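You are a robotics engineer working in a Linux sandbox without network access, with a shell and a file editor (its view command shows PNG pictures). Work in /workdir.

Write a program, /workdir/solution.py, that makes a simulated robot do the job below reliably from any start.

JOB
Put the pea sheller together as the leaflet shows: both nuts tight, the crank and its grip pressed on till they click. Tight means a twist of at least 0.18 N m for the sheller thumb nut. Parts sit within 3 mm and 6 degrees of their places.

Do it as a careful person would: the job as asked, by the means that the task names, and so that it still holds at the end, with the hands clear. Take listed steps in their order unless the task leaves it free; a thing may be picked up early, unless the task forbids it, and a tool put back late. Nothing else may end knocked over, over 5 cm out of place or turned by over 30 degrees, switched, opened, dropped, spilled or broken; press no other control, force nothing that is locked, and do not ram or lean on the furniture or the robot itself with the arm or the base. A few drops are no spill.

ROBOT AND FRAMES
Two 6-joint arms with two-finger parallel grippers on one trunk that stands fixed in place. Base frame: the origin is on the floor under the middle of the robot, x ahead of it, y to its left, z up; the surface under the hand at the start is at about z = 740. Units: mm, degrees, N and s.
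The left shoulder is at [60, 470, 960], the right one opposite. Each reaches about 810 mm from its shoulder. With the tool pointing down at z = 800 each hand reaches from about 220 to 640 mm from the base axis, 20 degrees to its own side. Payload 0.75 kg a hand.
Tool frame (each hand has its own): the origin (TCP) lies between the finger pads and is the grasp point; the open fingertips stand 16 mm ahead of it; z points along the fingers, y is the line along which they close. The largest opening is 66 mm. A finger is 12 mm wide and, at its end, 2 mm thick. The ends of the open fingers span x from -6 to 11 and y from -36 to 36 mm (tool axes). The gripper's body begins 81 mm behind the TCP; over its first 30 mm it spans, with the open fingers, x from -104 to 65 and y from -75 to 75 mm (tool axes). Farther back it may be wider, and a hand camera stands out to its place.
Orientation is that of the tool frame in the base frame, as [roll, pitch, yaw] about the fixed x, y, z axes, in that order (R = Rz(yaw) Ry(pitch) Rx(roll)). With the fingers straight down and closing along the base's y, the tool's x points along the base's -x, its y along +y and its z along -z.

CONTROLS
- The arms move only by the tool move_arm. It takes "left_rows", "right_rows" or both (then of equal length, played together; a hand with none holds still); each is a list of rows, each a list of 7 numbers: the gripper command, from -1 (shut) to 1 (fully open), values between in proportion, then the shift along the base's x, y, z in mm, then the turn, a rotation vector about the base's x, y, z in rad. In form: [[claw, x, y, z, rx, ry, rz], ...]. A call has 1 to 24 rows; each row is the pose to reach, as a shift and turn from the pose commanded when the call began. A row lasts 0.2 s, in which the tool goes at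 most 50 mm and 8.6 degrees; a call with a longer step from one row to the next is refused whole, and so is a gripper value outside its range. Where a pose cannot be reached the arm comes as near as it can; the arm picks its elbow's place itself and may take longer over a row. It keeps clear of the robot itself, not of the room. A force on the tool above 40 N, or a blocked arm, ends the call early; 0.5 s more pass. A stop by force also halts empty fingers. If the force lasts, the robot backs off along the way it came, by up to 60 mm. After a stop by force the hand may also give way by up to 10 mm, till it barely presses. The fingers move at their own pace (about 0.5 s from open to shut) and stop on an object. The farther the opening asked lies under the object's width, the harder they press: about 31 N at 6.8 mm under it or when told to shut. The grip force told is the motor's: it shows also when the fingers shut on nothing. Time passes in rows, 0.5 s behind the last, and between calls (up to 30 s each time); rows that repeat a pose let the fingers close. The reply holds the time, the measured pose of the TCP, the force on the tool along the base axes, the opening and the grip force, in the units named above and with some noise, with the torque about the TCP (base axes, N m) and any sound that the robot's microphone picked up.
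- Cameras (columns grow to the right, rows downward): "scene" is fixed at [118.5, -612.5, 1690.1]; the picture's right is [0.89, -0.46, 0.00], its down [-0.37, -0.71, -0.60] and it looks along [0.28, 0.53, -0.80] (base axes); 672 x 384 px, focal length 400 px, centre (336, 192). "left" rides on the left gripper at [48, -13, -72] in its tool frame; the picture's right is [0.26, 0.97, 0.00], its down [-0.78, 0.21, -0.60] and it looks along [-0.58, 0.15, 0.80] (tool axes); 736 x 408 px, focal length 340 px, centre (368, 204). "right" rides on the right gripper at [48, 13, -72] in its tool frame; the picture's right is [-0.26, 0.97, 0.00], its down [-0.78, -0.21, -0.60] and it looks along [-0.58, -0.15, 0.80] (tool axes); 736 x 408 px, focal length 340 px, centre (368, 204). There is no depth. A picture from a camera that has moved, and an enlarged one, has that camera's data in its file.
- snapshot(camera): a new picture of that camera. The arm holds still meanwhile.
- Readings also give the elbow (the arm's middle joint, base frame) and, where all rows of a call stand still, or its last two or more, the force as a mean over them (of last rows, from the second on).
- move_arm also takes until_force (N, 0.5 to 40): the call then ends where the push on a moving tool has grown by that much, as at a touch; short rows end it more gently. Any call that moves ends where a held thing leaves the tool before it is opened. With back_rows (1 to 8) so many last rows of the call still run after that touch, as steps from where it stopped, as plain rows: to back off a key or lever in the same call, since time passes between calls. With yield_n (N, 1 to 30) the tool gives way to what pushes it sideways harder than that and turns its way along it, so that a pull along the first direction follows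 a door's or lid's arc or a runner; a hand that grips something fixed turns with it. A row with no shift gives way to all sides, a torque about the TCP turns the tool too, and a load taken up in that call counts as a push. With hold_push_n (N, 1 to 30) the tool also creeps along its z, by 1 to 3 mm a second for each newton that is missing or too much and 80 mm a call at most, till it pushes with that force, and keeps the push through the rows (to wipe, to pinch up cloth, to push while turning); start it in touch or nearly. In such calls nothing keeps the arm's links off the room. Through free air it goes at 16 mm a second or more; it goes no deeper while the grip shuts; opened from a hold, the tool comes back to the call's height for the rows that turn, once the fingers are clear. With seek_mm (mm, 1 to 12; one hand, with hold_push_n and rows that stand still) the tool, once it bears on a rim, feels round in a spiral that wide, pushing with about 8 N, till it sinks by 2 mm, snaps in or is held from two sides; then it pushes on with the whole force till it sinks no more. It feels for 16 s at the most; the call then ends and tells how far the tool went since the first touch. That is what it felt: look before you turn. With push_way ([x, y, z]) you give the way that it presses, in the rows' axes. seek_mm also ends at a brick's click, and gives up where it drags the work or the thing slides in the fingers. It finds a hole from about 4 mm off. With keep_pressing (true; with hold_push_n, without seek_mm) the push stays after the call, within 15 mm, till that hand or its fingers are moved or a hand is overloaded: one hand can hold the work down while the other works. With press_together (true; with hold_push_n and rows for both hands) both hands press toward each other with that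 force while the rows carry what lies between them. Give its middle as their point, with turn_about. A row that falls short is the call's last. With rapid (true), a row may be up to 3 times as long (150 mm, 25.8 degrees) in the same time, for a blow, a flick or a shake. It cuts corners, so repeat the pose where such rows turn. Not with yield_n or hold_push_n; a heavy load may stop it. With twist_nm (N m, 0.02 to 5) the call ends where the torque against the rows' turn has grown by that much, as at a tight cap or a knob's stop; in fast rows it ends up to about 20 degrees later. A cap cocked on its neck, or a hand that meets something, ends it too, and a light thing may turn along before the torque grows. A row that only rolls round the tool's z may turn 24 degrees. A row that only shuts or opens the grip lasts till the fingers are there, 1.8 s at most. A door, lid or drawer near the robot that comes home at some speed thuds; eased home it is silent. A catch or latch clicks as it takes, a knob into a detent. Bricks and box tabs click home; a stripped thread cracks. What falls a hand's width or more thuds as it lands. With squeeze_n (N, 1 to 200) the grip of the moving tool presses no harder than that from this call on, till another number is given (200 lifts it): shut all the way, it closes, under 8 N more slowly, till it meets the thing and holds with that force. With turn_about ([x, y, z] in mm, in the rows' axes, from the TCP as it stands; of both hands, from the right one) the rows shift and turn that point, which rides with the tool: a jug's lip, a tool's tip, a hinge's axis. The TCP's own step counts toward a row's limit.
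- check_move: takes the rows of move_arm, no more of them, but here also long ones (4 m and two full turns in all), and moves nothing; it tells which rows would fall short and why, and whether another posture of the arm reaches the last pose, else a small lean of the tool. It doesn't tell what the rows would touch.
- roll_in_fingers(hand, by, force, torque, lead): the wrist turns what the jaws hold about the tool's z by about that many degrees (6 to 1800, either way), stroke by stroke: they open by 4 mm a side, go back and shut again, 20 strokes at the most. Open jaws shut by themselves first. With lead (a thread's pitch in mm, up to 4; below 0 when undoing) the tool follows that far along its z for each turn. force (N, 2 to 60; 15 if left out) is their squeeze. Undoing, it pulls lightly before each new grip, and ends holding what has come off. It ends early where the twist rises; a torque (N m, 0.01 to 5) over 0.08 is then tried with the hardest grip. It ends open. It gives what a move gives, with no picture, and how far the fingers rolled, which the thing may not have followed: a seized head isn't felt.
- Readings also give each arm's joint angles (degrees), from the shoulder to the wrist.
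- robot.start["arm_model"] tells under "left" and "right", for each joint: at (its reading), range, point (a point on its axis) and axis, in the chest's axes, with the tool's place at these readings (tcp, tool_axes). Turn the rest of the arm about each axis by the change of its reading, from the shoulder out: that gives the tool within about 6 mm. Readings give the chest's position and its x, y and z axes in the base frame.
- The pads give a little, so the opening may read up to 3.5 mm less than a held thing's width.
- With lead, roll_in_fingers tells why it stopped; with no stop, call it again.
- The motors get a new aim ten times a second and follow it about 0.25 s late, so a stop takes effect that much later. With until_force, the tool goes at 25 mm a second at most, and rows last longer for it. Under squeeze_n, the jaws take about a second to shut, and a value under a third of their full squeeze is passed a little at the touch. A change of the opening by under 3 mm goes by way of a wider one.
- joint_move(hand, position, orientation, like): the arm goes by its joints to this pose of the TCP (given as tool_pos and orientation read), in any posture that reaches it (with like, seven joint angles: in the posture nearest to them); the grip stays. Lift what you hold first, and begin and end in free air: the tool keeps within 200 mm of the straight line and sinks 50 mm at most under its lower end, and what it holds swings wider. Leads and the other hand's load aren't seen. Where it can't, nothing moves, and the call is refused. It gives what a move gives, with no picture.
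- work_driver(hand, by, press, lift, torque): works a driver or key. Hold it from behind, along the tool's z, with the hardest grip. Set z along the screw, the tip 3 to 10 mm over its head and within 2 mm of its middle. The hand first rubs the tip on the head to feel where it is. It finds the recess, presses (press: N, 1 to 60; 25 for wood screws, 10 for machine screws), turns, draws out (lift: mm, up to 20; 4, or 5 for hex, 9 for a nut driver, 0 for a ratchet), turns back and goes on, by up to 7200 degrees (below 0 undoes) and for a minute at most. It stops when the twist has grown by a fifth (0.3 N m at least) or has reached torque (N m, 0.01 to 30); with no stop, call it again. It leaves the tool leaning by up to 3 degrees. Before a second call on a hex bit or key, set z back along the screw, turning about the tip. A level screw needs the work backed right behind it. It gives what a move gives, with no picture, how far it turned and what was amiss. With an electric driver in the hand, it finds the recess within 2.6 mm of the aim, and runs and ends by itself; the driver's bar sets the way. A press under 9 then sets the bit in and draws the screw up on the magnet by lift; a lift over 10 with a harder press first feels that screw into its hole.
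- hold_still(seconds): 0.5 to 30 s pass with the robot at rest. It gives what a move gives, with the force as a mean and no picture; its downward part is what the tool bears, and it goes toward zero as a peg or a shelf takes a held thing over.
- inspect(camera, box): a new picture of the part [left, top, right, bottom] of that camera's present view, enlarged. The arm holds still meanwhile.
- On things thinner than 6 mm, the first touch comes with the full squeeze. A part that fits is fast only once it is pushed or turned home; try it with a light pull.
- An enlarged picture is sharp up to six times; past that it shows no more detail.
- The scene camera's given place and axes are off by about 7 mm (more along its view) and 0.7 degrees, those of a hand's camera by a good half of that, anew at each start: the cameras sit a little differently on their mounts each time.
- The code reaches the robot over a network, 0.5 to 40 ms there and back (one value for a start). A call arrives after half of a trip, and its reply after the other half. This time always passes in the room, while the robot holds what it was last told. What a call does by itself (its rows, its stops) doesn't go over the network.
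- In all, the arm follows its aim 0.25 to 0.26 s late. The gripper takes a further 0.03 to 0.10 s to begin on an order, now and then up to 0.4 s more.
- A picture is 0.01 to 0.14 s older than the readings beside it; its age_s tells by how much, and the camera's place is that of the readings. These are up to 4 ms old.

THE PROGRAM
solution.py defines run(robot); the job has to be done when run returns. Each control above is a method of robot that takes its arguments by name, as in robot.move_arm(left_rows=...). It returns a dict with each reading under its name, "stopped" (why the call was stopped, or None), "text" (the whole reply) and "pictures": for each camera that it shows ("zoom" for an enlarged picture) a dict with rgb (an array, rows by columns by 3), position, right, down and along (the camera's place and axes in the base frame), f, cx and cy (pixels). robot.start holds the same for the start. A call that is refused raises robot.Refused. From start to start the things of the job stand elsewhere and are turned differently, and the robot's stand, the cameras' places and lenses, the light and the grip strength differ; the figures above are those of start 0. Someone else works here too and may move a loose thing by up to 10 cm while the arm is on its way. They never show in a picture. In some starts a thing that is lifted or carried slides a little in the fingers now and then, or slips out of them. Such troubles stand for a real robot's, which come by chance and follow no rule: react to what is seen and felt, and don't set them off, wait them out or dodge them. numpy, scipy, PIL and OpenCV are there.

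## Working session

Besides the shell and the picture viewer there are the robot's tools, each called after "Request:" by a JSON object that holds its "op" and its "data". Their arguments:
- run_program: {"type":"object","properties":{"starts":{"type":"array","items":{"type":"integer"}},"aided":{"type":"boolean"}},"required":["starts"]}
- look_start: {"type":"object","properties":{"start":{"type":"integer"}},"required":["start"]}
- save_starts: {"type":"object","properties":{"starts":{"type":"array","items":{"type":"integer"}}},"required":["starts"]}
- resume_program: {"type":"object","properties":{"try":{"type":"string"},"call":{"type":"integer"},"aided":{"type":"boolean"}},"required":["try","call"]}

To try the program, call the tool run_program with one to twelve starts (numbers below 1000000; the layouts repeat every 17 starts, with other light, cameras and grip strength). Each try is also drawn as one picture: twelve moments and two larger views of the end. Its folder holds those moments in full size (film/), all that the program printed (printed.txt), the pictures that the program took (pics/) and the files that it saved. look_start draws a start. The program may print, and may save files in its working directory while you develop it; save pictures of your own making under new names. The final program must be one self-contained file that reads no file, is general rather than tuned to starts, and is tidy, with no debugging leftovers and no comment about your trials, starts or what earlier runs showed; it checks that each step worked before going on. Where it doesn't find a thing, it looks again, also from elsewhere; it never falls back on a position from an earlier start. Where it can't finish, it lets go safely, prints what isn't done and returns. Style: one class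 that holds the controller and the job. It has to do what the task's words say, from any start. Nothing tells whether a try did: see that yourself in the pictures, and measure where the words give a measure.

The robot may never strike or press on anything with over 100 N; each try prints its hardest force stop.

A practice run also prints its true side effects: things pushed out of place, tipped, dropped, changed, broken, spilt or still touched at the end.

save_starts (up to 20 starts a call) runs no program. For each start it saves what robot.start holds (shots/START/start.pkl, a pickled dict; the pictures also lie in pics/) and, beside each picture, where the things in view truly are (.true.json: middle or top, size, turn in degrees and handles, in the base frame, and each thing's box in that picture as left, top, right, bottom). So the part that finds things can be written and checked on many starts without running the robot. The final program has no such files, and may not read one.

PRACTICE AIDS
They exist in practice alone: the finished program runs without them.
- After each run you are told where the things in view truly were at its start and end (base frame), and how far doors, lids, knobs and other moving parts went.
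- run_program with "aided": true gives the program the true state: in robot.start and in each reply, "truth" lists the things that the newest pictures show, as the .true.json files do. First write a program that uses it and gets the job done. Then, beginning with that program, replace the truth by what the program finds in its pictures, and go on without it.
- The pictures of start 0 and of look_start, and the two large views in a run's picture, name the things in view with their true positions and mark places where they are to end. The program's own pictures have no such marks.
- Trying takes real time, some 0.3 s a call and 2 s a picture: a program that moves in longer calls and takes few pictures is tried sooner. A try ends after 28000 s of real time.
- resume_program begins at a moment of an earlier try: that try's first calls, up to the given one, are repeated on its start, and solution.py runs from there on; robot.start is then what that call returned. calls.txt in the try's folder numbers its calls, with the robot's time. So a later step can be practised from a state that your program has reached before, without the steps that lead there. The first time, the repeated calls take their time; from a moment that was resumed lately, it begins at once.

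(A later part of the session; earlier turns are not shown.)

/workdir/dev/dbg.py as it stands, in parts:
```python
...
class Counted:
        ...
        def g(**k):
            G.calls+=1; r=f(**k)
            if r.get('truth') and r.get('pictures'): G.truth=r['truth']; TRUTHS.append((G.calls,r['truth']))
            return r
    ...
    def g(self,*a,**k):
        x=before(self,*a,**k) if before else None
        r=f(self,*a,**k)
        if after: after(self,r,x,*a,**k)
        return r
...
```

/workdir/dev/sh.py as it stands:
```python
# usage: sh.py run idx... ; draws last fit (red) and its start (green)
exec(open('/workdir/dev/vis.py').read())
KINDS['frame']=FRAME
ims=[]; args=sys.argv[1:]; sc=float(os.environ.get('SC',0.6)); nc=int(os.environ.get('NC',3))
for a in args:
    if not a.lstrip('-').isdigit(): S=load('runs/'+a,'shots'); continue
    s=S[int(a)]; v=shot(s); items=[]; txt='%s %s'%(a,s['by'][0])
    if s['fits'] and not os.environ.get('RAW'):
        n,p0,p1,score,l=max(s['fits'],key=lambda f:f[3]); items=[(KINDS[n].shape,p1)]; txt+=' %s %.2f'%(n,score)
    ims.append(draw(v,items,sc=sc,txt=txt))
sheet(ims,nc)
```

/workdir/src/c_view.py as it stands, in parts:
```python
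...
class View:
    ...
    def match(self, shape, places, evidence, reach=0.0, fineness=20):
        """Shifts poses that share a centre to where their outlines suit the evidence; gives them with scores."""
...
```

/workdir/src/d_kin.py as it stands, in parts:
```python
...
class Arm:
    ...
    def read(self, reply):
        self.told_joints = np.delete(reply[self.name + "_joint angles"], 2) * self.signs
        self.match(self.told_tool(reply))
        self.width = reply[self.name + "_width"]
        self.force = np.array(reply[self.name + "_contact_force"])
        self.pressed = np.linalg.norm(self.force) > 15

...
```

```bash
cd /workdir; grep -h PROBE runs/028_start*/o.txt | head -8; awk '/===== .* bearing fork/{p=1} p' runs/028_start34/o.txt | cut -c1-260 | head -70
```

```text
PROBE -2.7:0.02 -5.3:-0.02 -8.5:0.00 -10.7:-0.04 -12.8:-0.10 -15.1:-0.21 -17.0:-0.34 -19.1:-0.33 -21.3:-0.36 -24.2:-0.34 -27.1:-0.27 -29.6:-0.27 -32.2:-0.26 -34.9:-0.16 -37.4:-0.14 -40.2:-0.15 -42.8:-0.09
PROBE -2.7:0.03 -5.9:-0.02 -8.7:0.02 -10.1:-0.22 -12.3:-0.26 -14.5:-0.41 -17.0:-0.37 -19.7:-0.33 -22.3:-0.28 -24.8:-0.22 -27.7:-0.21 -30.3:-0.17 -33.0:-0.12 -35.6:-0.15 -38.1:-0.11 -40.7:-0.09 -43.5:-0.07
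PROBE -2.7:-0.03 -5.7:-0.04 -8.7:-0.02 -10.4:-0.17 -12.7:-0.20 -14.9:-0.38 -17.1:-0.41 -19.3:-0.40 -22.6:-0.29 -25.3:-0.22 -27.6:-0.24 -30.3:-0.22 -33.0:-0.14 -35.5:-0.09 -38.1:-0.11 -40.7:-0.10 -43.4:-0.07
PROBE -2.6:0.02 -5.4:-0.02 -8.7:0.02 -10.7:-0.07 -13.3:-0.06 -15.2:-0.16 -17.4:-0.23 -19.6:-0.32 -22.5:-0.24 -25.0:-0.24 -27.8:-0.24 -30.0:-0.18 -32.8:-0.15 -35.5:-0.17 -38.0:-0.13 -40.4:-0.12 -43.0:-0.04
PROBE -2.5:-0.02 -5.7:-0.01 -8.6:-0.05 -10.1:-0.25 -12.2:-0.31 -14.2:-0.39 -17.0:-0.35 -19.7:-0.32 -22.2:-0.27 -25.1:-0.23 -27.6:-0.18 -30.1:-0.18 -32.9:-0.16 -35.4:-0.11 -37.8:-0.12 -40.8:-0.06 -43.0:-0.08
PROBE -3.0:0.00 -5.7:-0.05 -8.7:-0.01 -9.7:-0.28 -11.9:-0.37 -14.2:-0.41 -16.6:-0.40 -19.3:-0.33 -22.3:-0.29 -24.6:-0.27 -27.3:-0.20 -30.4:-0.17 -32.7:-0.19 -35.1:-0.14 -37.8:-0.12 -40.3:-0.07 -42.9:-0.09
PROBE -2.6:0.02 -5.4:-0.01 -8.3:0.00 -9.0:-0.32 -11.3:-0.36 -14.5:-0.26 -16.6:-0.29 -19.1:-0.18 -21.9:-0.16 -24.5:-0.10 -26.8:-0.19 -28.8:-0.30 -31.6:-0.30 -33.6:-0.29 -37.0:-0.23 -39.3:-0.23 -42.0:-0.18
PROBE -2.4:0.00 -5.6:0.00 -8.5:0.01 -9.9:-0.26 -12.4:-0.20 -15.3:-0.12 -17.6:-0.12 -19.8:-0.16 -21.9:-0.21 -24.1:-0.35 -26.6:-0.32 -29.4:-0.29 -31.8:-0.26 -34.5:-0.17 -37.4:-0.23 -39.7:-0.18 -42.4:-0.17
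===== [325 373s] bearing fork cpu 118 wall 1076
[328 378s] prepare bearing fork left at [370.4 165.4 765. ] moved [0.2 1.4 0.2] tilt 0.1 m 0.86 w 20 way [ 0.  -0.3 -1. ] spot None v 184
[336 388s] pick width 19.0 fit 0.88 573.0 [ 0.2 -0.3 -0.4] hold-nom [-0.   0.  -0.  -1.  -0.   0.7]
[337 388s] gauge 0.84 412 d [ 0.8 -0.1  0.8 -0.1  0.3  0.4] w 19.0 v 186
[340 395s]   sight 0.67 1846 [-0.  -0.   0.   0.5  0.5 -0.1] v 187
[341 395s] gauge 0.76 412 d [ 0.1  0.   0.1 -0.1  0.   0.3] w 19.0 v 188
[345 399s]   settle True [-0.4  0.5 -0.5] [0.6 0.1 0.1] n 3
[351 407s] feed True [ 0.4 -0.1 -0.3] [-0.3 -0.  -0.1] calls 6
[356 412s]   sight 0.69 2037 [-0.  -0.1  0.   0.1  0.2  0.2] v 189
[357 412s] misfit bearing fork 0.87 290 [ 0.5  0.1  0.3  0.5  0.4 -0.5] TRUE [1.  1.  0.9] yaw 0 tilt 0  v 190
===== [357 412s] bearing fork cpu 123 wall 1156
[360 419s] prepare bearing fork left at [436.2 431.5 774. ] moved [ 0.3 -0.2  0.2] tilt 0.1 m 0.85 w 20 way [ 0.  0. -1.] spot None v 191
[367 427s] pick width 19.3 fit 0.79 589.5 [ 0.7  0.3 -0.2] hold-nom [-0.   0.4  0.   0.7  0.   0.9]
[368 427s] gauge 0.79 416 d [ 0.1  0.  -0.  -0.   0.3  0.2] w 19.3 v 193
[371 436s]   sight 0.69 1779 [-0.  -0.  -0.  -0.4 -0.7 -0.1] v 194
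[372 436s] gauge 0.79 416 d [ 0.1  0.1 -0.1 -0.1  0.  -0. ] w 19.3 v 195
[374 438s]   settle True [ 0.3 -0.  -0.2] [ 0.  -0.1 -0.2] n 1
[381 446s] feed True [-0.5 -0.1  0.1] [ 0.1 -0.2  0.1] calls 7
[386 451s]   sight 0.66 1870 [ 0.  -0.   0.1  0.  -0.1 -0. ] v 196
[387 451s] misfit bearing fork 0.84 351 [-0.1 -0.2  0.  -0.7 -0.1 -0.9] TRUE [-1.   0.   0.9] yaw 0 tilt 0  v 197
===== [387 451s] green roller cpu 127 wall 1230
[390 458s] prepare green roller left at [559.1 332.8 766.8] moved [-0.1 -0.6  0.1] tilt 90.0 m 0.79 w 30 way [-1.   0.  -0.3] spot None v 198
[400 468s] pick width 29.5 fit 0.81 555.0 [ 0.5  0.2 -0.4] hold-nom [-0.  -0.1  0.   0.6  0.   0.7]
[401 468s] gauge 0.81 541 d [-0.   0.2  0.1  0.3  0.2  0.4] w 29.5 v 200
[404 478s]   sight 0.51 421 [ 0.   0.1 -0.1 -0.5 -0.1 -0.2] v 201
[405 478s] gauge 0.8 541 d [-0.  -0.1 -0.  -0.1  0.1  0.1] w 29.5 v 202
[411 484s]   settle True [-0.  -0.6 -0.1] [0. 0. 0.] n 5
[420 501s] feed False [-3.1  0.7 22.9] [0.  0.6 1.9] calls 9
[422 503s] gauge 0.46 546 d [-0.1 13.2  2.3  0.1 -0.   0.7] w 29.7 v 203
[426 522s]   sight 0.51 821 [-0.  -0.   0.1  0.3  0.1 -0.1] v 204
[427 522s] gauge 0.83 544 d [-0.2 11.4 -2.2 -0.6 -0.1 -0.9] w 29.3 v 205
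[429 526s]   settle False [-3.  -9.4 29.8] [ 1.9  1.7 -4.5] n 1
[434 541s] feed False [ 0.5 -7.4 57.6] [ 0.9  0.6 -4.3] calls 5
[436 543s] SETBACK the green roller isn't seen in the fingers as it should be v 206 ['install', 'fit_part', 'mount', 'insert', 'gauge']
===== [436 543s] setback cpu 138 wall 1443
[462 580s]   sight 0.64 2425 [-0.  -0.  -0.2  0.3  0.2  0.1] v 208
[485 601s] prepare green roller left at [395.9 437.3 766.8] moved [-0.9 -0.4 -0. ] tilt 89.6 m 0.78 w 30 way [-1.   0.  -0.3] spot None v 227
[494 610s] pick width 29.3 fit 0.78 543.0 [-0.4  0.  -1. ] hold-nom [ 0.   0.   0.  -0.1  0.  -1.1]
[495 610s] gauge 0.78 531 d [ 0.   0.2  0.1 -0.5  0.2  1.4] w 29.3 v 229
[498 618s]   sight 0.54 445 [ 0.   0.  -0.  -0.7  0.3 -0.1] v 230
[499 618s] gauge 0.73 527 d [-0.1  5.5  0.4  0.8  0.  -0.1] w 29.5 v 231
[501 621s]   settle False [ 0.2 -1.8 16.4] [0.7 1.4 0. ] n 1
[509 642s] feed False [ 0.5 -2.7 34. ] [ 0.6 -0.   1.5] calls 8
[511 644s] gauge 0.42 557 d [-0.2 35.3 -0.6  1.3  1.1 -2.4] w 29.5 v 232
[511 644s] SETBACK as it is held, the green roller can't be set down there v 232 ['install', 'fit_part', 'mount', 'insert', 'bring']
===== [511 644s] setback cpu 161 wall 1688
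[512 644s] gauge 0.69 539 d [ 0.4 -4.2  2.7 -3.4 -1.1 -0.1] w 29.5 v 233
[513 644s] gauge 0.69 535 d [-0.   0.   0.1  0.1 -0.1 -0.2] w 29.5 v 234
[515 656s] !! move_arm ['stopped in row 10 (left hand): the arm was blocked; the commanded pose is now the measured one']
[516 657s] !! move_arm ['stopped in row 4 (left hand): the force on the tool passed its limit at 40 N (the readings are from after the stop); the commanded pose is now the measured one']
[521 667s] SETBACK the green roller isn't where it was v 236 ['install', 'fit_part', 'prepare']
Traceback (most recent call last):
  File "solution.py", line 2252, in install
    self.fit_part(seat, moves)
    ~~~~~~~~~~~~~^^^^^^^^^^^^^
  File "solution.py", line 2222, in fit_part
    plan = self.prepare(thing, goal=self.seat_costs(thing, seat), patience=4 + 3 * moves)
  File "solution.py", line 2317, in g
    r=f(self,*a,**k)
  File "solution.py", line 1784, in prepare
    raise Setback("the %s isn't where it was" % thing.kind.name)
<run_path>.Setback: the green roller isn't where it was

During handling of the above exception, another exception occurred:

Traceback (most recent call last):
  File "solution.py", line 2282, in work
    self.install(seat)
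    ~~~~~~~~~~~~^^^^^^
  File "solution.py", line 2317, in g
```

```bash
cd /workdir && awk '/===== .* green roller/{p=1} p' runs/028_start28/o.txt | grep -v "   sight" | cut -c1-200 | head -32; echo; awk '/===== .* green roller/{p=1} p' runs/028_start46/o.txt | grep -v "   sight" | cut -c1-200 | head -24;  for s in 30 32 33 35 37 38 39 40 41; do echo "--- $s"; awk '/===== .* green roller/{p=1} /===== .* pressure block/{p=0} p' runs/028_start$s/o.txt | grep "feed\|prepare" | cut -c1-150; done
```

```text
===== [446 589s] green roller cpu 153 wall 1476
[449 596s] prepare green roller left at [613.8 328.8 766.6] moved [ 4.8  6.2 -0.5] tilt 89.7 m 0.78 w 30 way [-1.   0.  -0.3] spot None v 167
[461 609s] pick width 29.1 fit 0.79 500.0 [-0.2  0.5 -1.5] hold-nom [ 0.   0.5  0.   0.5  0.  -0. ]
[462 609s] gauge 0.8 455 d [-0.1 -0.   0.6 -0.9  0.  -0.4] w 29.1 v 169
[465 613s] gauge 0.82 452 d [ 0.  -0.   0.  -0.2  0.1 -0.1] w 29.1 v 171
[467 616s]   settle True [-0.2 -0.4 -0.2] [ 0.2 -0.2  0.2] n 1
[474 632s] feed False [ 0.5  0.2 33. ] [-0.3 -0.3  0.6] calls 7
[476 634s] gauge 0.82 463 d [-0.   7.6  0.2  0.   0.   0. ] w 29.1 v 172
[479 637s] gauge 0.79 480 d [ 0.   6.6  0.6  0.3 -0.  -0.5] w 29.3 v 174
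[481 640s]   settle False [ 6.2 10.1 33.8] [-3.7 -1.8  1. ] n 1
[486 656s] feed False [ 6.6 12.  76.3] [-3.9 -2.3  0.3] calls 5
[488 659s] gauge 0.35 502 d [ 0.   1.   0.7  0.4  0.1 -0.5] w 30.1 v 175
[491 662s] gauge 0.59 481 d [ 0.2  6.   2.7  0.1 -0.4 -1.2] w 30.0 v 177
[493 666s]   settle False [ 3.6 11.1 29.9] [-3.3 -1.4  2.2] n 1
[495 670s] !! move_arm ['stopped in row 1 (left hand): the force on the tool passed its limit at 40 N (the readings are from after the stop); the commanded pose is now the measured one']
[495 670s] SETBACK the arm was stopped: stopped in row 1 (left hand): the force on the tool passed its limit at 40 N (the readings are from after the stop); the commanded pose is now the measured one 
===== [495 670s] setback cpu 162 wall 1640
[496 670s] gauge 0.77 467 d [ 1.   4.3  3.6  1.2  0.4 -0.3] w 31.1 v 178
[497 670s] gauge 0.76 466 d [-0.  -0.  -0.  -0.1  0.   0.2] w 31.1 v 179
[500 681s] gauge 0.83 464 d [-0.1  0.1 -0.5  0.1  0.   0.1] w 30.8 v 180
[501 683s]   settle True [ 1.6  0.7 -0.2] [-0.1  0.   0.1] n 0
[510 697s] prepare green roller left at [461.2 314.4 766.6] moved [0.4 2.5 3.1] tilt 90.1 m 0.81 w 30 way [-1.   0.   0.3] spot None v 182
[519 708s] pick width 29.0 fit 0.8 442.0 [-0.  -1.5 -1.5] hold-nom [-0.   0.   0.   0.5  0.  -0.7]
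[520 708s] gauge 0.83 390 d [ 0.1 -1.  -0.2 -1.1  0.1  0.9] w 29.0 v 184
[524 719s] gauge 0.85 406 d [ -0.2 -10.7   0.9   0.    0.1  -0.1] w 29.3 v 186
[526 723s]   settle False [ 7.1  3.4 20. ] [1.8 2.1 1.8] n 1
[531 736s] feed False [11.   0.  60.6] [1.7 2.4 3. ] calls 5
[533 738s] gauge 0.82 454 d [ -0.6 -23.9   2.1   0.8  -0.1  -0.4] w 29.8 v 187
[533 738s] SETBACK as it is held, the green roller can't be set down there v 187 ['install', 'fit_part', 'mount', 'insert', 'bring']
===== [533 738s] setback cpu 170 wall 1743
[534 738s] gauge 0.83 460 d [ 0.   0.1 -0.   0.1 -0.  -0.2] w 29.8 v 188
[535 738s] gauge 0.83 476 d [ 0.   0.2 -0.   0.   0.  -0. ] w 29.8 v 189

===== [520 728s] green roller cpu 183 wall 1780
[523 738s] prepare green roller left at [556.3 333.3 766.3] moved [ 1.3 -0.7 -0.1] tilt 90.3 m 0.79 w 30 way [-1.   0.  -0.3] spot None v 184
[531 747s] pick width 29.3 fit 0.79 592.0 [-0.1  0.4 -0.8] hold-nom [ 0.   0.   0.   0.1 -0.  -0.2]
[532 747s] gauge 0.8 544 d [ 0.1 -0.  -0.4  1.9 -0.3  0.4] w 29.3 v 186
[535 752s] gauge 0.81 544 d [ 0.  -0.1 -0.   0.1  0.  -0.2] w 29.3 v 188
[536 753s]   settle True [-0.   0.4 -0.9] [ 0.  -0.2  0.2] n 0
[547 776s] feed False [ 2.3  2.  22.6] [-0.6 -0.7 -1.6] calls 11
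[549 779s] gauge 0.81 512 d [  0.7 -11.5  -2.5   0.4   0.   -1.2] w 30.1 v 189
[549 779s] SETBACK as it is held, the green roller can't be set down there v 189 ['install', 'fit_part', 'mount', 'insert', 'bring']
===== [549 779s] setback cpu 190 wall 1859
[550 779s] gauge 0.8 529 d [-0.   1.6  0.1 -0.   0.   0.1] w 30.1 v 190
[551 779s] gauge 0.81 529 d [-0.   0.2  0.  -0.   0.   0. ] w 30.1 v 191
[553 785s] gauge 0.8 521 d [-0.2  5.5  0.8 -0.1  0.   0.4] w 29.3 v 192
[555 787s]   settle True [-0.5  0.1  0. ] [-0.   0.5 -0.1] n 1
[564 800s] prepare green roller left at [420.3 256.2 766.6] moved [-1.5 -1.4  3.1] tilt 89.7 m 0.79 w 30 way [-1.   0.  -0.3] spot None v 194
[571 809s] pick width 29.2 fit 0.81 606.0 [-0.5  0.4 -1.2] hold-nom [ 0.   0.  -0.   1.  -0.  -0.1]
[572 809s] gauge 0.8 547 d [-0.   0.1  0.1 -2.6 -0.3 -0.3] w 29.2 v 196
[575 814s] gauge 0.8 547 d [-0.  -0.2  0.  -0.2  0.   0. ] w 29.2 v 198
[579 818s]   settle True [ 0.  -0.2 -0.7] [-0.1  0.1 -0.3] n 3
[586 832s] feed False [ 2.   1.  37.4] [-0.2 -0.5 -1.1] calls 7
[588 834s] gauge 0.79 540 d [ 0.1 -1.4 -0.5  0.1  0.  -0.2] w 29.2 v 199
[591 837s] gauge 0.82 542 d [ 0.   0.3 -0.1  0.1 -0.  -0.1] w 29.2 v 201
[596 842s]   settle True [-0.4  0.4 -0.1] [-0.1  0.3 -0.2] n 4
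[607 862s] feed False [ 1.8  1.9 21.7] [-0.4 -0.8 -2. ] calls 11
--- 30
[453 570s] prepare green roller left at [614.6 328.1 766.1] moved [ 0.5 -0.9 -0.4] tilt 90.8 m 0.75 w 30 way [-1.   0.   0.3] spot None v 213
[477 596s] feed True [ 0.9  0.3 -0.1] [-0.   0.2 -0. ] calls 6
[486 606s] prepare cream roller left at [548.8 340.2 766.2] moved [-1.4  0.2 -0.3] tilt 89.8 m 0.75 w 30 way [-1.  0. -0.] spot None v 220
[505 629s] feed True [ 0.   1.  -1.2] [-0.1  0.1 -0.1] calls 2
--- 32
[361 421s] prepare green roller left at [559.6 429.4 766.4] moved [0.9 0.1 0.2] tilt 89.6 m 0.75 w 30 way [-1.   0.  -0.3] spot None v 200
[383 444s] feed True [-0.5  0.2 -0.7] [-0.3  0.  -0.1] calls 5
[392 456s] prepare cream roller left at [493.3 441.4 766.2] moved [-0.5  0.9 -0.2] tilt 90.0 m 0.73 w 30 way [-1.  0. -0.] spot None v 207
[411 481s] feed True [ 0.9 -0.   1.9] [-0.5 -0.2 -0. ] calls 5
--- 33
[395 517s] prepare green roller left at [567.6 276.6 766.2] moved [ 0.3 -0.1 -0.2] tilt 90.2 m 0.75 w 30 way [-1.   0.   0.3] spot None v 178
[415 540s] feed True [-1.1 -0.2 -0.8] [ 0.1 -0.1 -0.2] calls 5
[424 551s] prepare cream roller left at [501.7 289.3 766.3] moved [-0.7  0.4 -0.4] tilt 89.9 m 0.73 w 30 way [-1.  0. -0.] spot None v 185
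[445 577s] feed True [0.1 0.2 1.7] [ 0.1 -0.1  0.1] calls 3
--- 35
[295 339s] prepare green roller left at [559.4 429.6 766.2] moved [ 1.1  1.9 -0.3] tilt 90.4 m 0.77 w 30 way [-1.   0.  -0.3] spot None v 147
[317 363s] feed True [-0.2 -0.5 -0.9] [ 0.   0.1 -0.1] calls 4
[326 374s] prepare cream roller left at [492.  441.9 766.4] moved [-1.4  0.4  0. ] tilt 90.3 m 0.76 w 30 way [-1.  0. -0.] spot None v 154
[348 403s] feed True [1.1 0.4 2.2] [0.1 0.1 0.1] calls 3
--- 37
[475 614s] prepare green roller left at [610.3 380.5 766.3] moved [-2.6  0.9  0.3] tilt 89.5 m 0.8 w 30 way [-1.   0.  -0.3] spot None v 193
[499 638s] feed True [ 0.7 -0.7 -0.5] [ 0.1 -0.4  0. ] calls 4
[508 650s] prepare cream roller left at [544.4 392.  766.2] moved [-3.7  1.2  0.4] tilt 89.7 m 0.77 w 30 way [-1.  0. -0.] spot None v 200
[525 670s] feed True [ 0.4 -0.6 -0.4] [-0.2  0.   0.1] calls 2
--- 38
[435 520s] prepare green roller left at [558.4 328.3 766.3] moved [-0.3  2.1 -0.5] tilt 89.5 m 0.74 w 30 way [-1.   0.  -0.3] spot None v 181
[462 548s] feed True [0.4 1.4 0.3] [-0.2 -0.2 -0.4] calls 7
[471 560s] prepare cream roller left at [493.2 339.9 766.1] moved [ 0.4  1.  -0.4] tilt 89.7 m 0.73 w 30 way [-1.  0. -0.] spot None v 188
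[491 590s] feed True [0.5 0.6 1.4] [ 0.3  0.1 -0.2] calls 4
--- 39
[426 589s] prepare green roller left at [561.9 329.4 766.2] moved [ 2.2  3.8 -0.8] tilt 90.0 m 0.79 w 30 way [-1.   0.   0.3] spot None v 150
[447 611s] feed True [-0.   0.1 -0.8] [-0.  -0.3  0. ] calls 4
[456 621s] prepare cream roller left at [496.  342.1 766.1] moved [-0.1  1.5 -0.2] tilt 90.0 m 0.77 w 30 way [-1.  0. -0.] spot None v 157
[476 647s] feed True [ 0.2  0.3 -0.9] [-0.1 -0.1  0.2] calls 2
--- 40
[384 528s] prepare green roller left at [617.2 273.1 765.7] moved [-0.7 -1.3 -0.6] tilt 90.0 m 0.79 w 30 way [-1.   0.   0.3] spot None v 147
[404 551s] feed True [-0.8 -0.8 -0.8] [ 0.  -0.   0.2] calls 4
[413 562s] prepare cream roller left at [551.5 286.1 766.2] moved [-2.6 -0.5  0. ] tilt 89.9 m 0.76 w 30 way [-1.  0. -0.] spot None v 154
[436 588s] feed True [-0.8  0.  -0.8] [-0.  0.  0.] calls 2
--- 41
[343 446s] prepare green roller left at [615.9 278.8 765.6] moved [ -5.6 -22.2   5.3] tilt 90.5 m 0.75 w 30 way [-1.  0. -0.] spot None v 139
[372 488s] feed True [0.3 0.  0.5] [-0.   0.3  0.2] calls 8
[381 499s] prepare cream roller left at [550.  291.2 766.3] moved [ 0.6 -1.3 -0.2] tilt 90.5 m 0.72 w 30 way [-1.   0.  -0.3] spot None v 146
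[409 542s] feed True [-0.8 -0.7  0.6] [ 0.2 -0.1  0.2] calls 7
```

```bash
cd /workdir && RAW=1 SC=0.66 NC=3 python3 dev/sh.py 028_start28 170 172 173 174 175 176 028_start46 187 189 190
```

```text
(no output)
```

View /workdir/v/a.png

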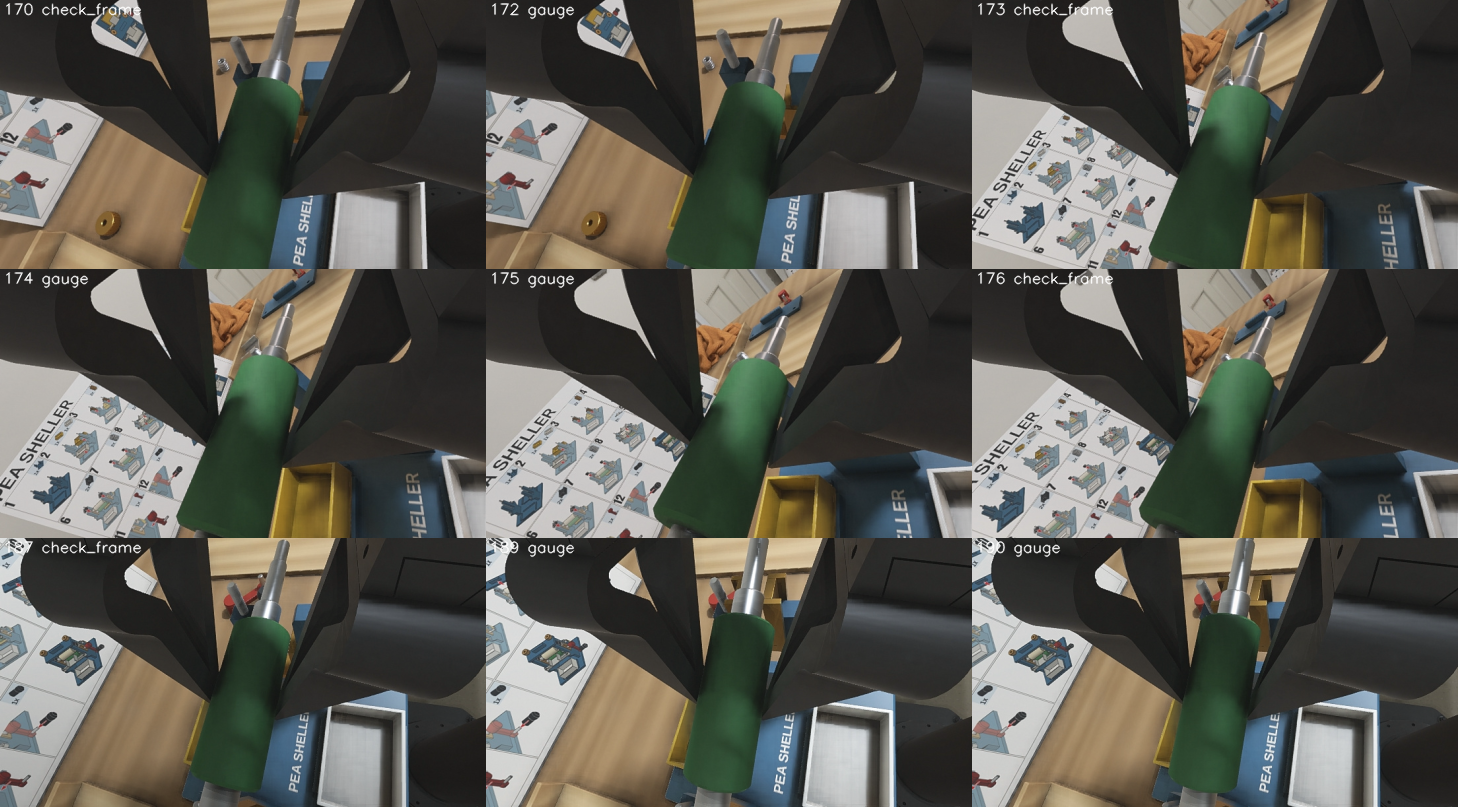

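```bash
cd /workdir && cat > dev/stat.py <<'E'
import re,glob,sys,collections
D=collections.defaultdict(lambda:[0,0,[]]); 
for f in sorted(sum((glob.glob('/workdir/runs/%s_start*/o.txt'%r) for r in sys.argv[1:]),[])):
    kind=None; L=open(f).read().split('\n'); first=True
    for i,l in enumerate(L):
        m=re.match(r'===== \[.*?\] (.*) cpu',l)
        if m and m[1] not in('setback','route'): kind=m[1]; first=True
        if '] feed ' in l and first:
            first=False; D[kind][0]+=1
            if 'False' in l:
                D[kind][1]+=1; g=next((x for x in L[i:] if 'gauge' in x),'')
                D[kind][2].append(f.split('/')[-2].replace('_start',':')+' '+l.split('False')[1].split('] [')[0]+'] '+g.split('gauge')[-1][:52])
for k,(n,b,w) in D.items():
    print(k,n,b)
    for x in w: print('     ',x)
E
python3 dev/stat.py 027 028; grep "\[47[5-9] \|\[48[0-1] " runs/028_start28/o.txt | cut -c1-150; grep -h "misfit bearing" runs/02[78]_start*/o.txt | sed 's/.*TRUE//' | awk '{printf "%s %s | ", $1,$2}'
```

```text
white pea catcher 23 3
      027:18  [0.  0.8 2.6]  0.59 430 d [ 0.1 -0.1 -0.  -0.1  0.  -0. ] w 1.9 v 
      028:28  [-1.6 -0.9  7.7]  0.4 415 d [-0.3  3.   0.1  1.4 -0.   2.2] w 1.8 v 1
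      028:39  [-1.7 -0.4  2.8]  0.63 338 d [-0.2  0.   0.1 -0.1 -0.  -0.1] w 1.7 v 
yellow hull catcher 23 1
      027:27  [ 2.1 -1.1  6. ]  0.69 310 d [ 0.   2.8  0.4  0.9 -0.2 -0.2] w 2.0 v 
bearing fork 46 2
      028:46  [-0.7  4.2 73.5]  0.83 344 d [  0.2 -18.8   1.    0.8  -0.   -1.1] w 
      028:46  [-1.7  1.  73.7]  0.81 354 d [  0.2 -19.   -0.6   1.4  -0.   -1.9] w 
green roller 23 7
      027:17  [-3.   0.1 22.5]  0.57 497 d [-0.1 16.4  1.5  0.9  0.  -0.9] w 29.3 v
      027:25  [ 1.   1.4 40.7]  0.75 409 d [ 0.   0.7 -0.   0.1  0.  -0.2] w 29.1 v
      027:27  [-3.5 -0.4 22.9]  0.71 549 d [-0.1 16.7  1.7  0.3 -0.1 -0.9] w 29.3 v
      027:31  [-3.9  2.6 22.8]  0.79 447 d [-0.1 16.6  1.8  0.4 -0.  -0.6] w 29.4 v
      028:28  [ 0.5  0.2 33. ]  0.82 463 d [-0.   7.6  0.2  0.   0.   0. ] w 29.1 v
      028:34  [-3.1  0.7 22.9]  0.46 546 d [-0.1 13.2  2.3  0.1 -0.   0.7] w 29.7 v
      028:46  [ 2.3  2.  22.6]  0.81 512 d [  0.7 -11.5  -2.5   0.4   0.   -1.2] w 
cream roller 22 4
      027:19  [0.7 1.9 8.1]  0.73 460 d [ 0.  -0.3 -0.2 -0.  -0.  -0.1] w 29.3 v
      027:20  [0.7 1.9 9.2]  0.7 498 d [-0.  -0.  -0.1 -0.1  0.   0.1] w 29.3 v 
      027:24  [-1.5 -1.7  7.8]  0.75 424 d [ 0.  -0.5 -0.  -0.   0.   0. ] w 29.1 v
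      028:46  [0.4 0.5 2.8]  0.77 514 d [ 0.   5.   0.1 -0.  -0.  -0.2] w 29.2 v
pressure block 36 1
      027:26  [ 3.   3.  32.4]  0.79 236 d [ 0.4 -0.2  0.1 -0.  -0.  -0.2] w 18.8 v
spring 36 3
      027:18  [1.8 1.4 8.8]  0.6 95 d [-0.  -0.4 -0.   0.2  0.1 -0.3] w 12.4 v 1
      027:22  [2.5 2.3 9.9]  0.51 86 d [ 0.  -0.4 -0.  -0.1  0.3 -0.2] w 12.5 v 
      027:27  [-0.2  0.4 11.1]  0.7 100 d [-0.1 -0.4 -0.1 -0.   0.  -0.1] w 12.4 v 
pod guide 35 2
      027:22  [ 0.3  0.3 11.6]  0.68 676 d [ 0.9  0.1 -0.2 -0.  -0.  -0. ] w 2.1 v 
      027:27  [-0.4 -2.1 26.6]  0.58 701 d [ 0.  -0.1 -0.9  0.1  0.  -0.1] w 1.9 v 
bridge 17 1
      027:26  [-1.   3.6 13. ]  0.51 211 d [  0.5 -15.1  -0.1  -5.9   0.1  -2.5] w 
thumb nut 34 2
      028:37  [ 2.2  1.3 15.5]  0.74 184 d [-0.2 -5.7 -0.1 -0.2 -0.  -0.2] w 25.0 v
      028:38  [ 2.3 -0.4 14.8]  0.71 200 d [-0.5 -6.7 -0.2  0.  -0.1 -0.8] w 25.7 v
crank 16 1
      028:38  [15.7  3.9 -2.3]  0.7 202 d [ 1.2  2.  -0.6 -0.6 -0.1 -0.4] w 22.4 v 
crank grip 16 0
[476 634s] gauge 0.82 463 d [-0.   7.6  0.2  0.   0.   0. ] w 29.1 v 172
[478 637s]   sight 0.53 218 [ 0.1 -0.   0.1 -0.   1.8  0.1] v 173
[479 637s] gauge 0.79 480 d [ 0.   6.6  0.6  0.3 -0.  -0.5] w 29.3 v 174
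[481 640s]   settle False [ 6.2 10.1 33.8] [-3.7 -1.8  1. ] n 1
[0. 1. | [0. 0. | [-0.1 0.2 | [0. 0.9 | [ 0. | [0. 0.1 | [ 1. | [0. 0.2 | [-1. 0.9 | [0. 0.1 | [1. 0.1 | [ 0. | [ 0. | [-1. -1. | [-0. -0.2 | [-0. 1.2 | [-1. -0.1 | [0. 0.1 | [0.8 0.3 | [ 0.2 | [0.8 0.3 | [-0.8 -0.3 | [0. 0. | [-0. 0. | [1. 0. | [0. 0. | [-0. 1.2 | [0.1 0.7 | [ 1. | [1. 0.2 | [1. 1. | [-1. 0. | [-0.2 -0.7 | [-0.9 -0.3 | [ 0. | [ 0. | [-0. -0.2 | [0. 0.2 | [0. 0. | [1. 0. | [0. 0. | [-1. 0. | [0. 1. | [0. 0. | [-0. 0.1 | [-1. -0.1 | 
```

```bash
cd /workdir && ls && wc -l src/*.py dev/*.py && cp -r src bak/src_$(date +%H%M)
```

```text
bak
build.py
dev
pics
runs
shots
solution.py
src
start0
tab.py
v
   246 src/a_geom.py
   266 src/b_shapes.py
   262 src/c_view.py
   171 src/d_kin.py
   225 src/e_arm.py
   151 src/f_plan.py
   311 src/g_find.py
   116 src/h_grasp.py
   249 src/i_handle.py
   295 src/j_job.py
    50 dev/bundle.py
    12 dev/crop.py
   129 dev/dbg.py
    28 dev/e1.py
    48 dev/e10.py
    31 dev/e11.py
    19 dev/e12.py
     9 dev/e13.py
    25 dev/e2.py
    51 dev/e3.py
    34 dev/e4.py
     7 dev/e5.py
    13 dev/e6.py
    18 dev/e7.py
    15 dev/e8.py
    28 dev/e9.py
     5 dev/full.py
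    21 dev/kin.py
    64 dev/lib0.py
    11 dev/mont.py
     5 dev/mv.py
    14 dev/mv2.py
    11 dev/off.py
    22 dev/probe.py
    16 dev/r5.py
    11 dev/sh.py
    70 dev/shapes_p.py
    10 dev/sim.py
    15 dev/stat.py
     7 dev/sub.py
    16 dev/t1.py
    26 dev/t10.py
    15 dev/t11.py
     8 dev/t12.py
    18 dev/t13.py
    12 dev/t14.py
     4 dev/t15.py
    19 dev/t16.py
    11 dev/t17.py
    10 dev/t18.py
    12 dev/t19.py
    21 dev/t2.py
    20 dev/t20.py
    28 dev/t21.py
    22 dev/t22.py
    33 dev/t23.py
     9 dev/t24.py
    15 dev/t25.py
    17 dev/t26.py
     9 dev/t27.py
    28 dev/t3.py
    10 dev/t4.py
    32 dev/t5.py
    41 dev/t6.py
    10 dev/t7.py
    16 dev/t8.py
    22 dev/t9.py
     8 dev/truth.py
    33 dev/vis.py
  3616 total
```

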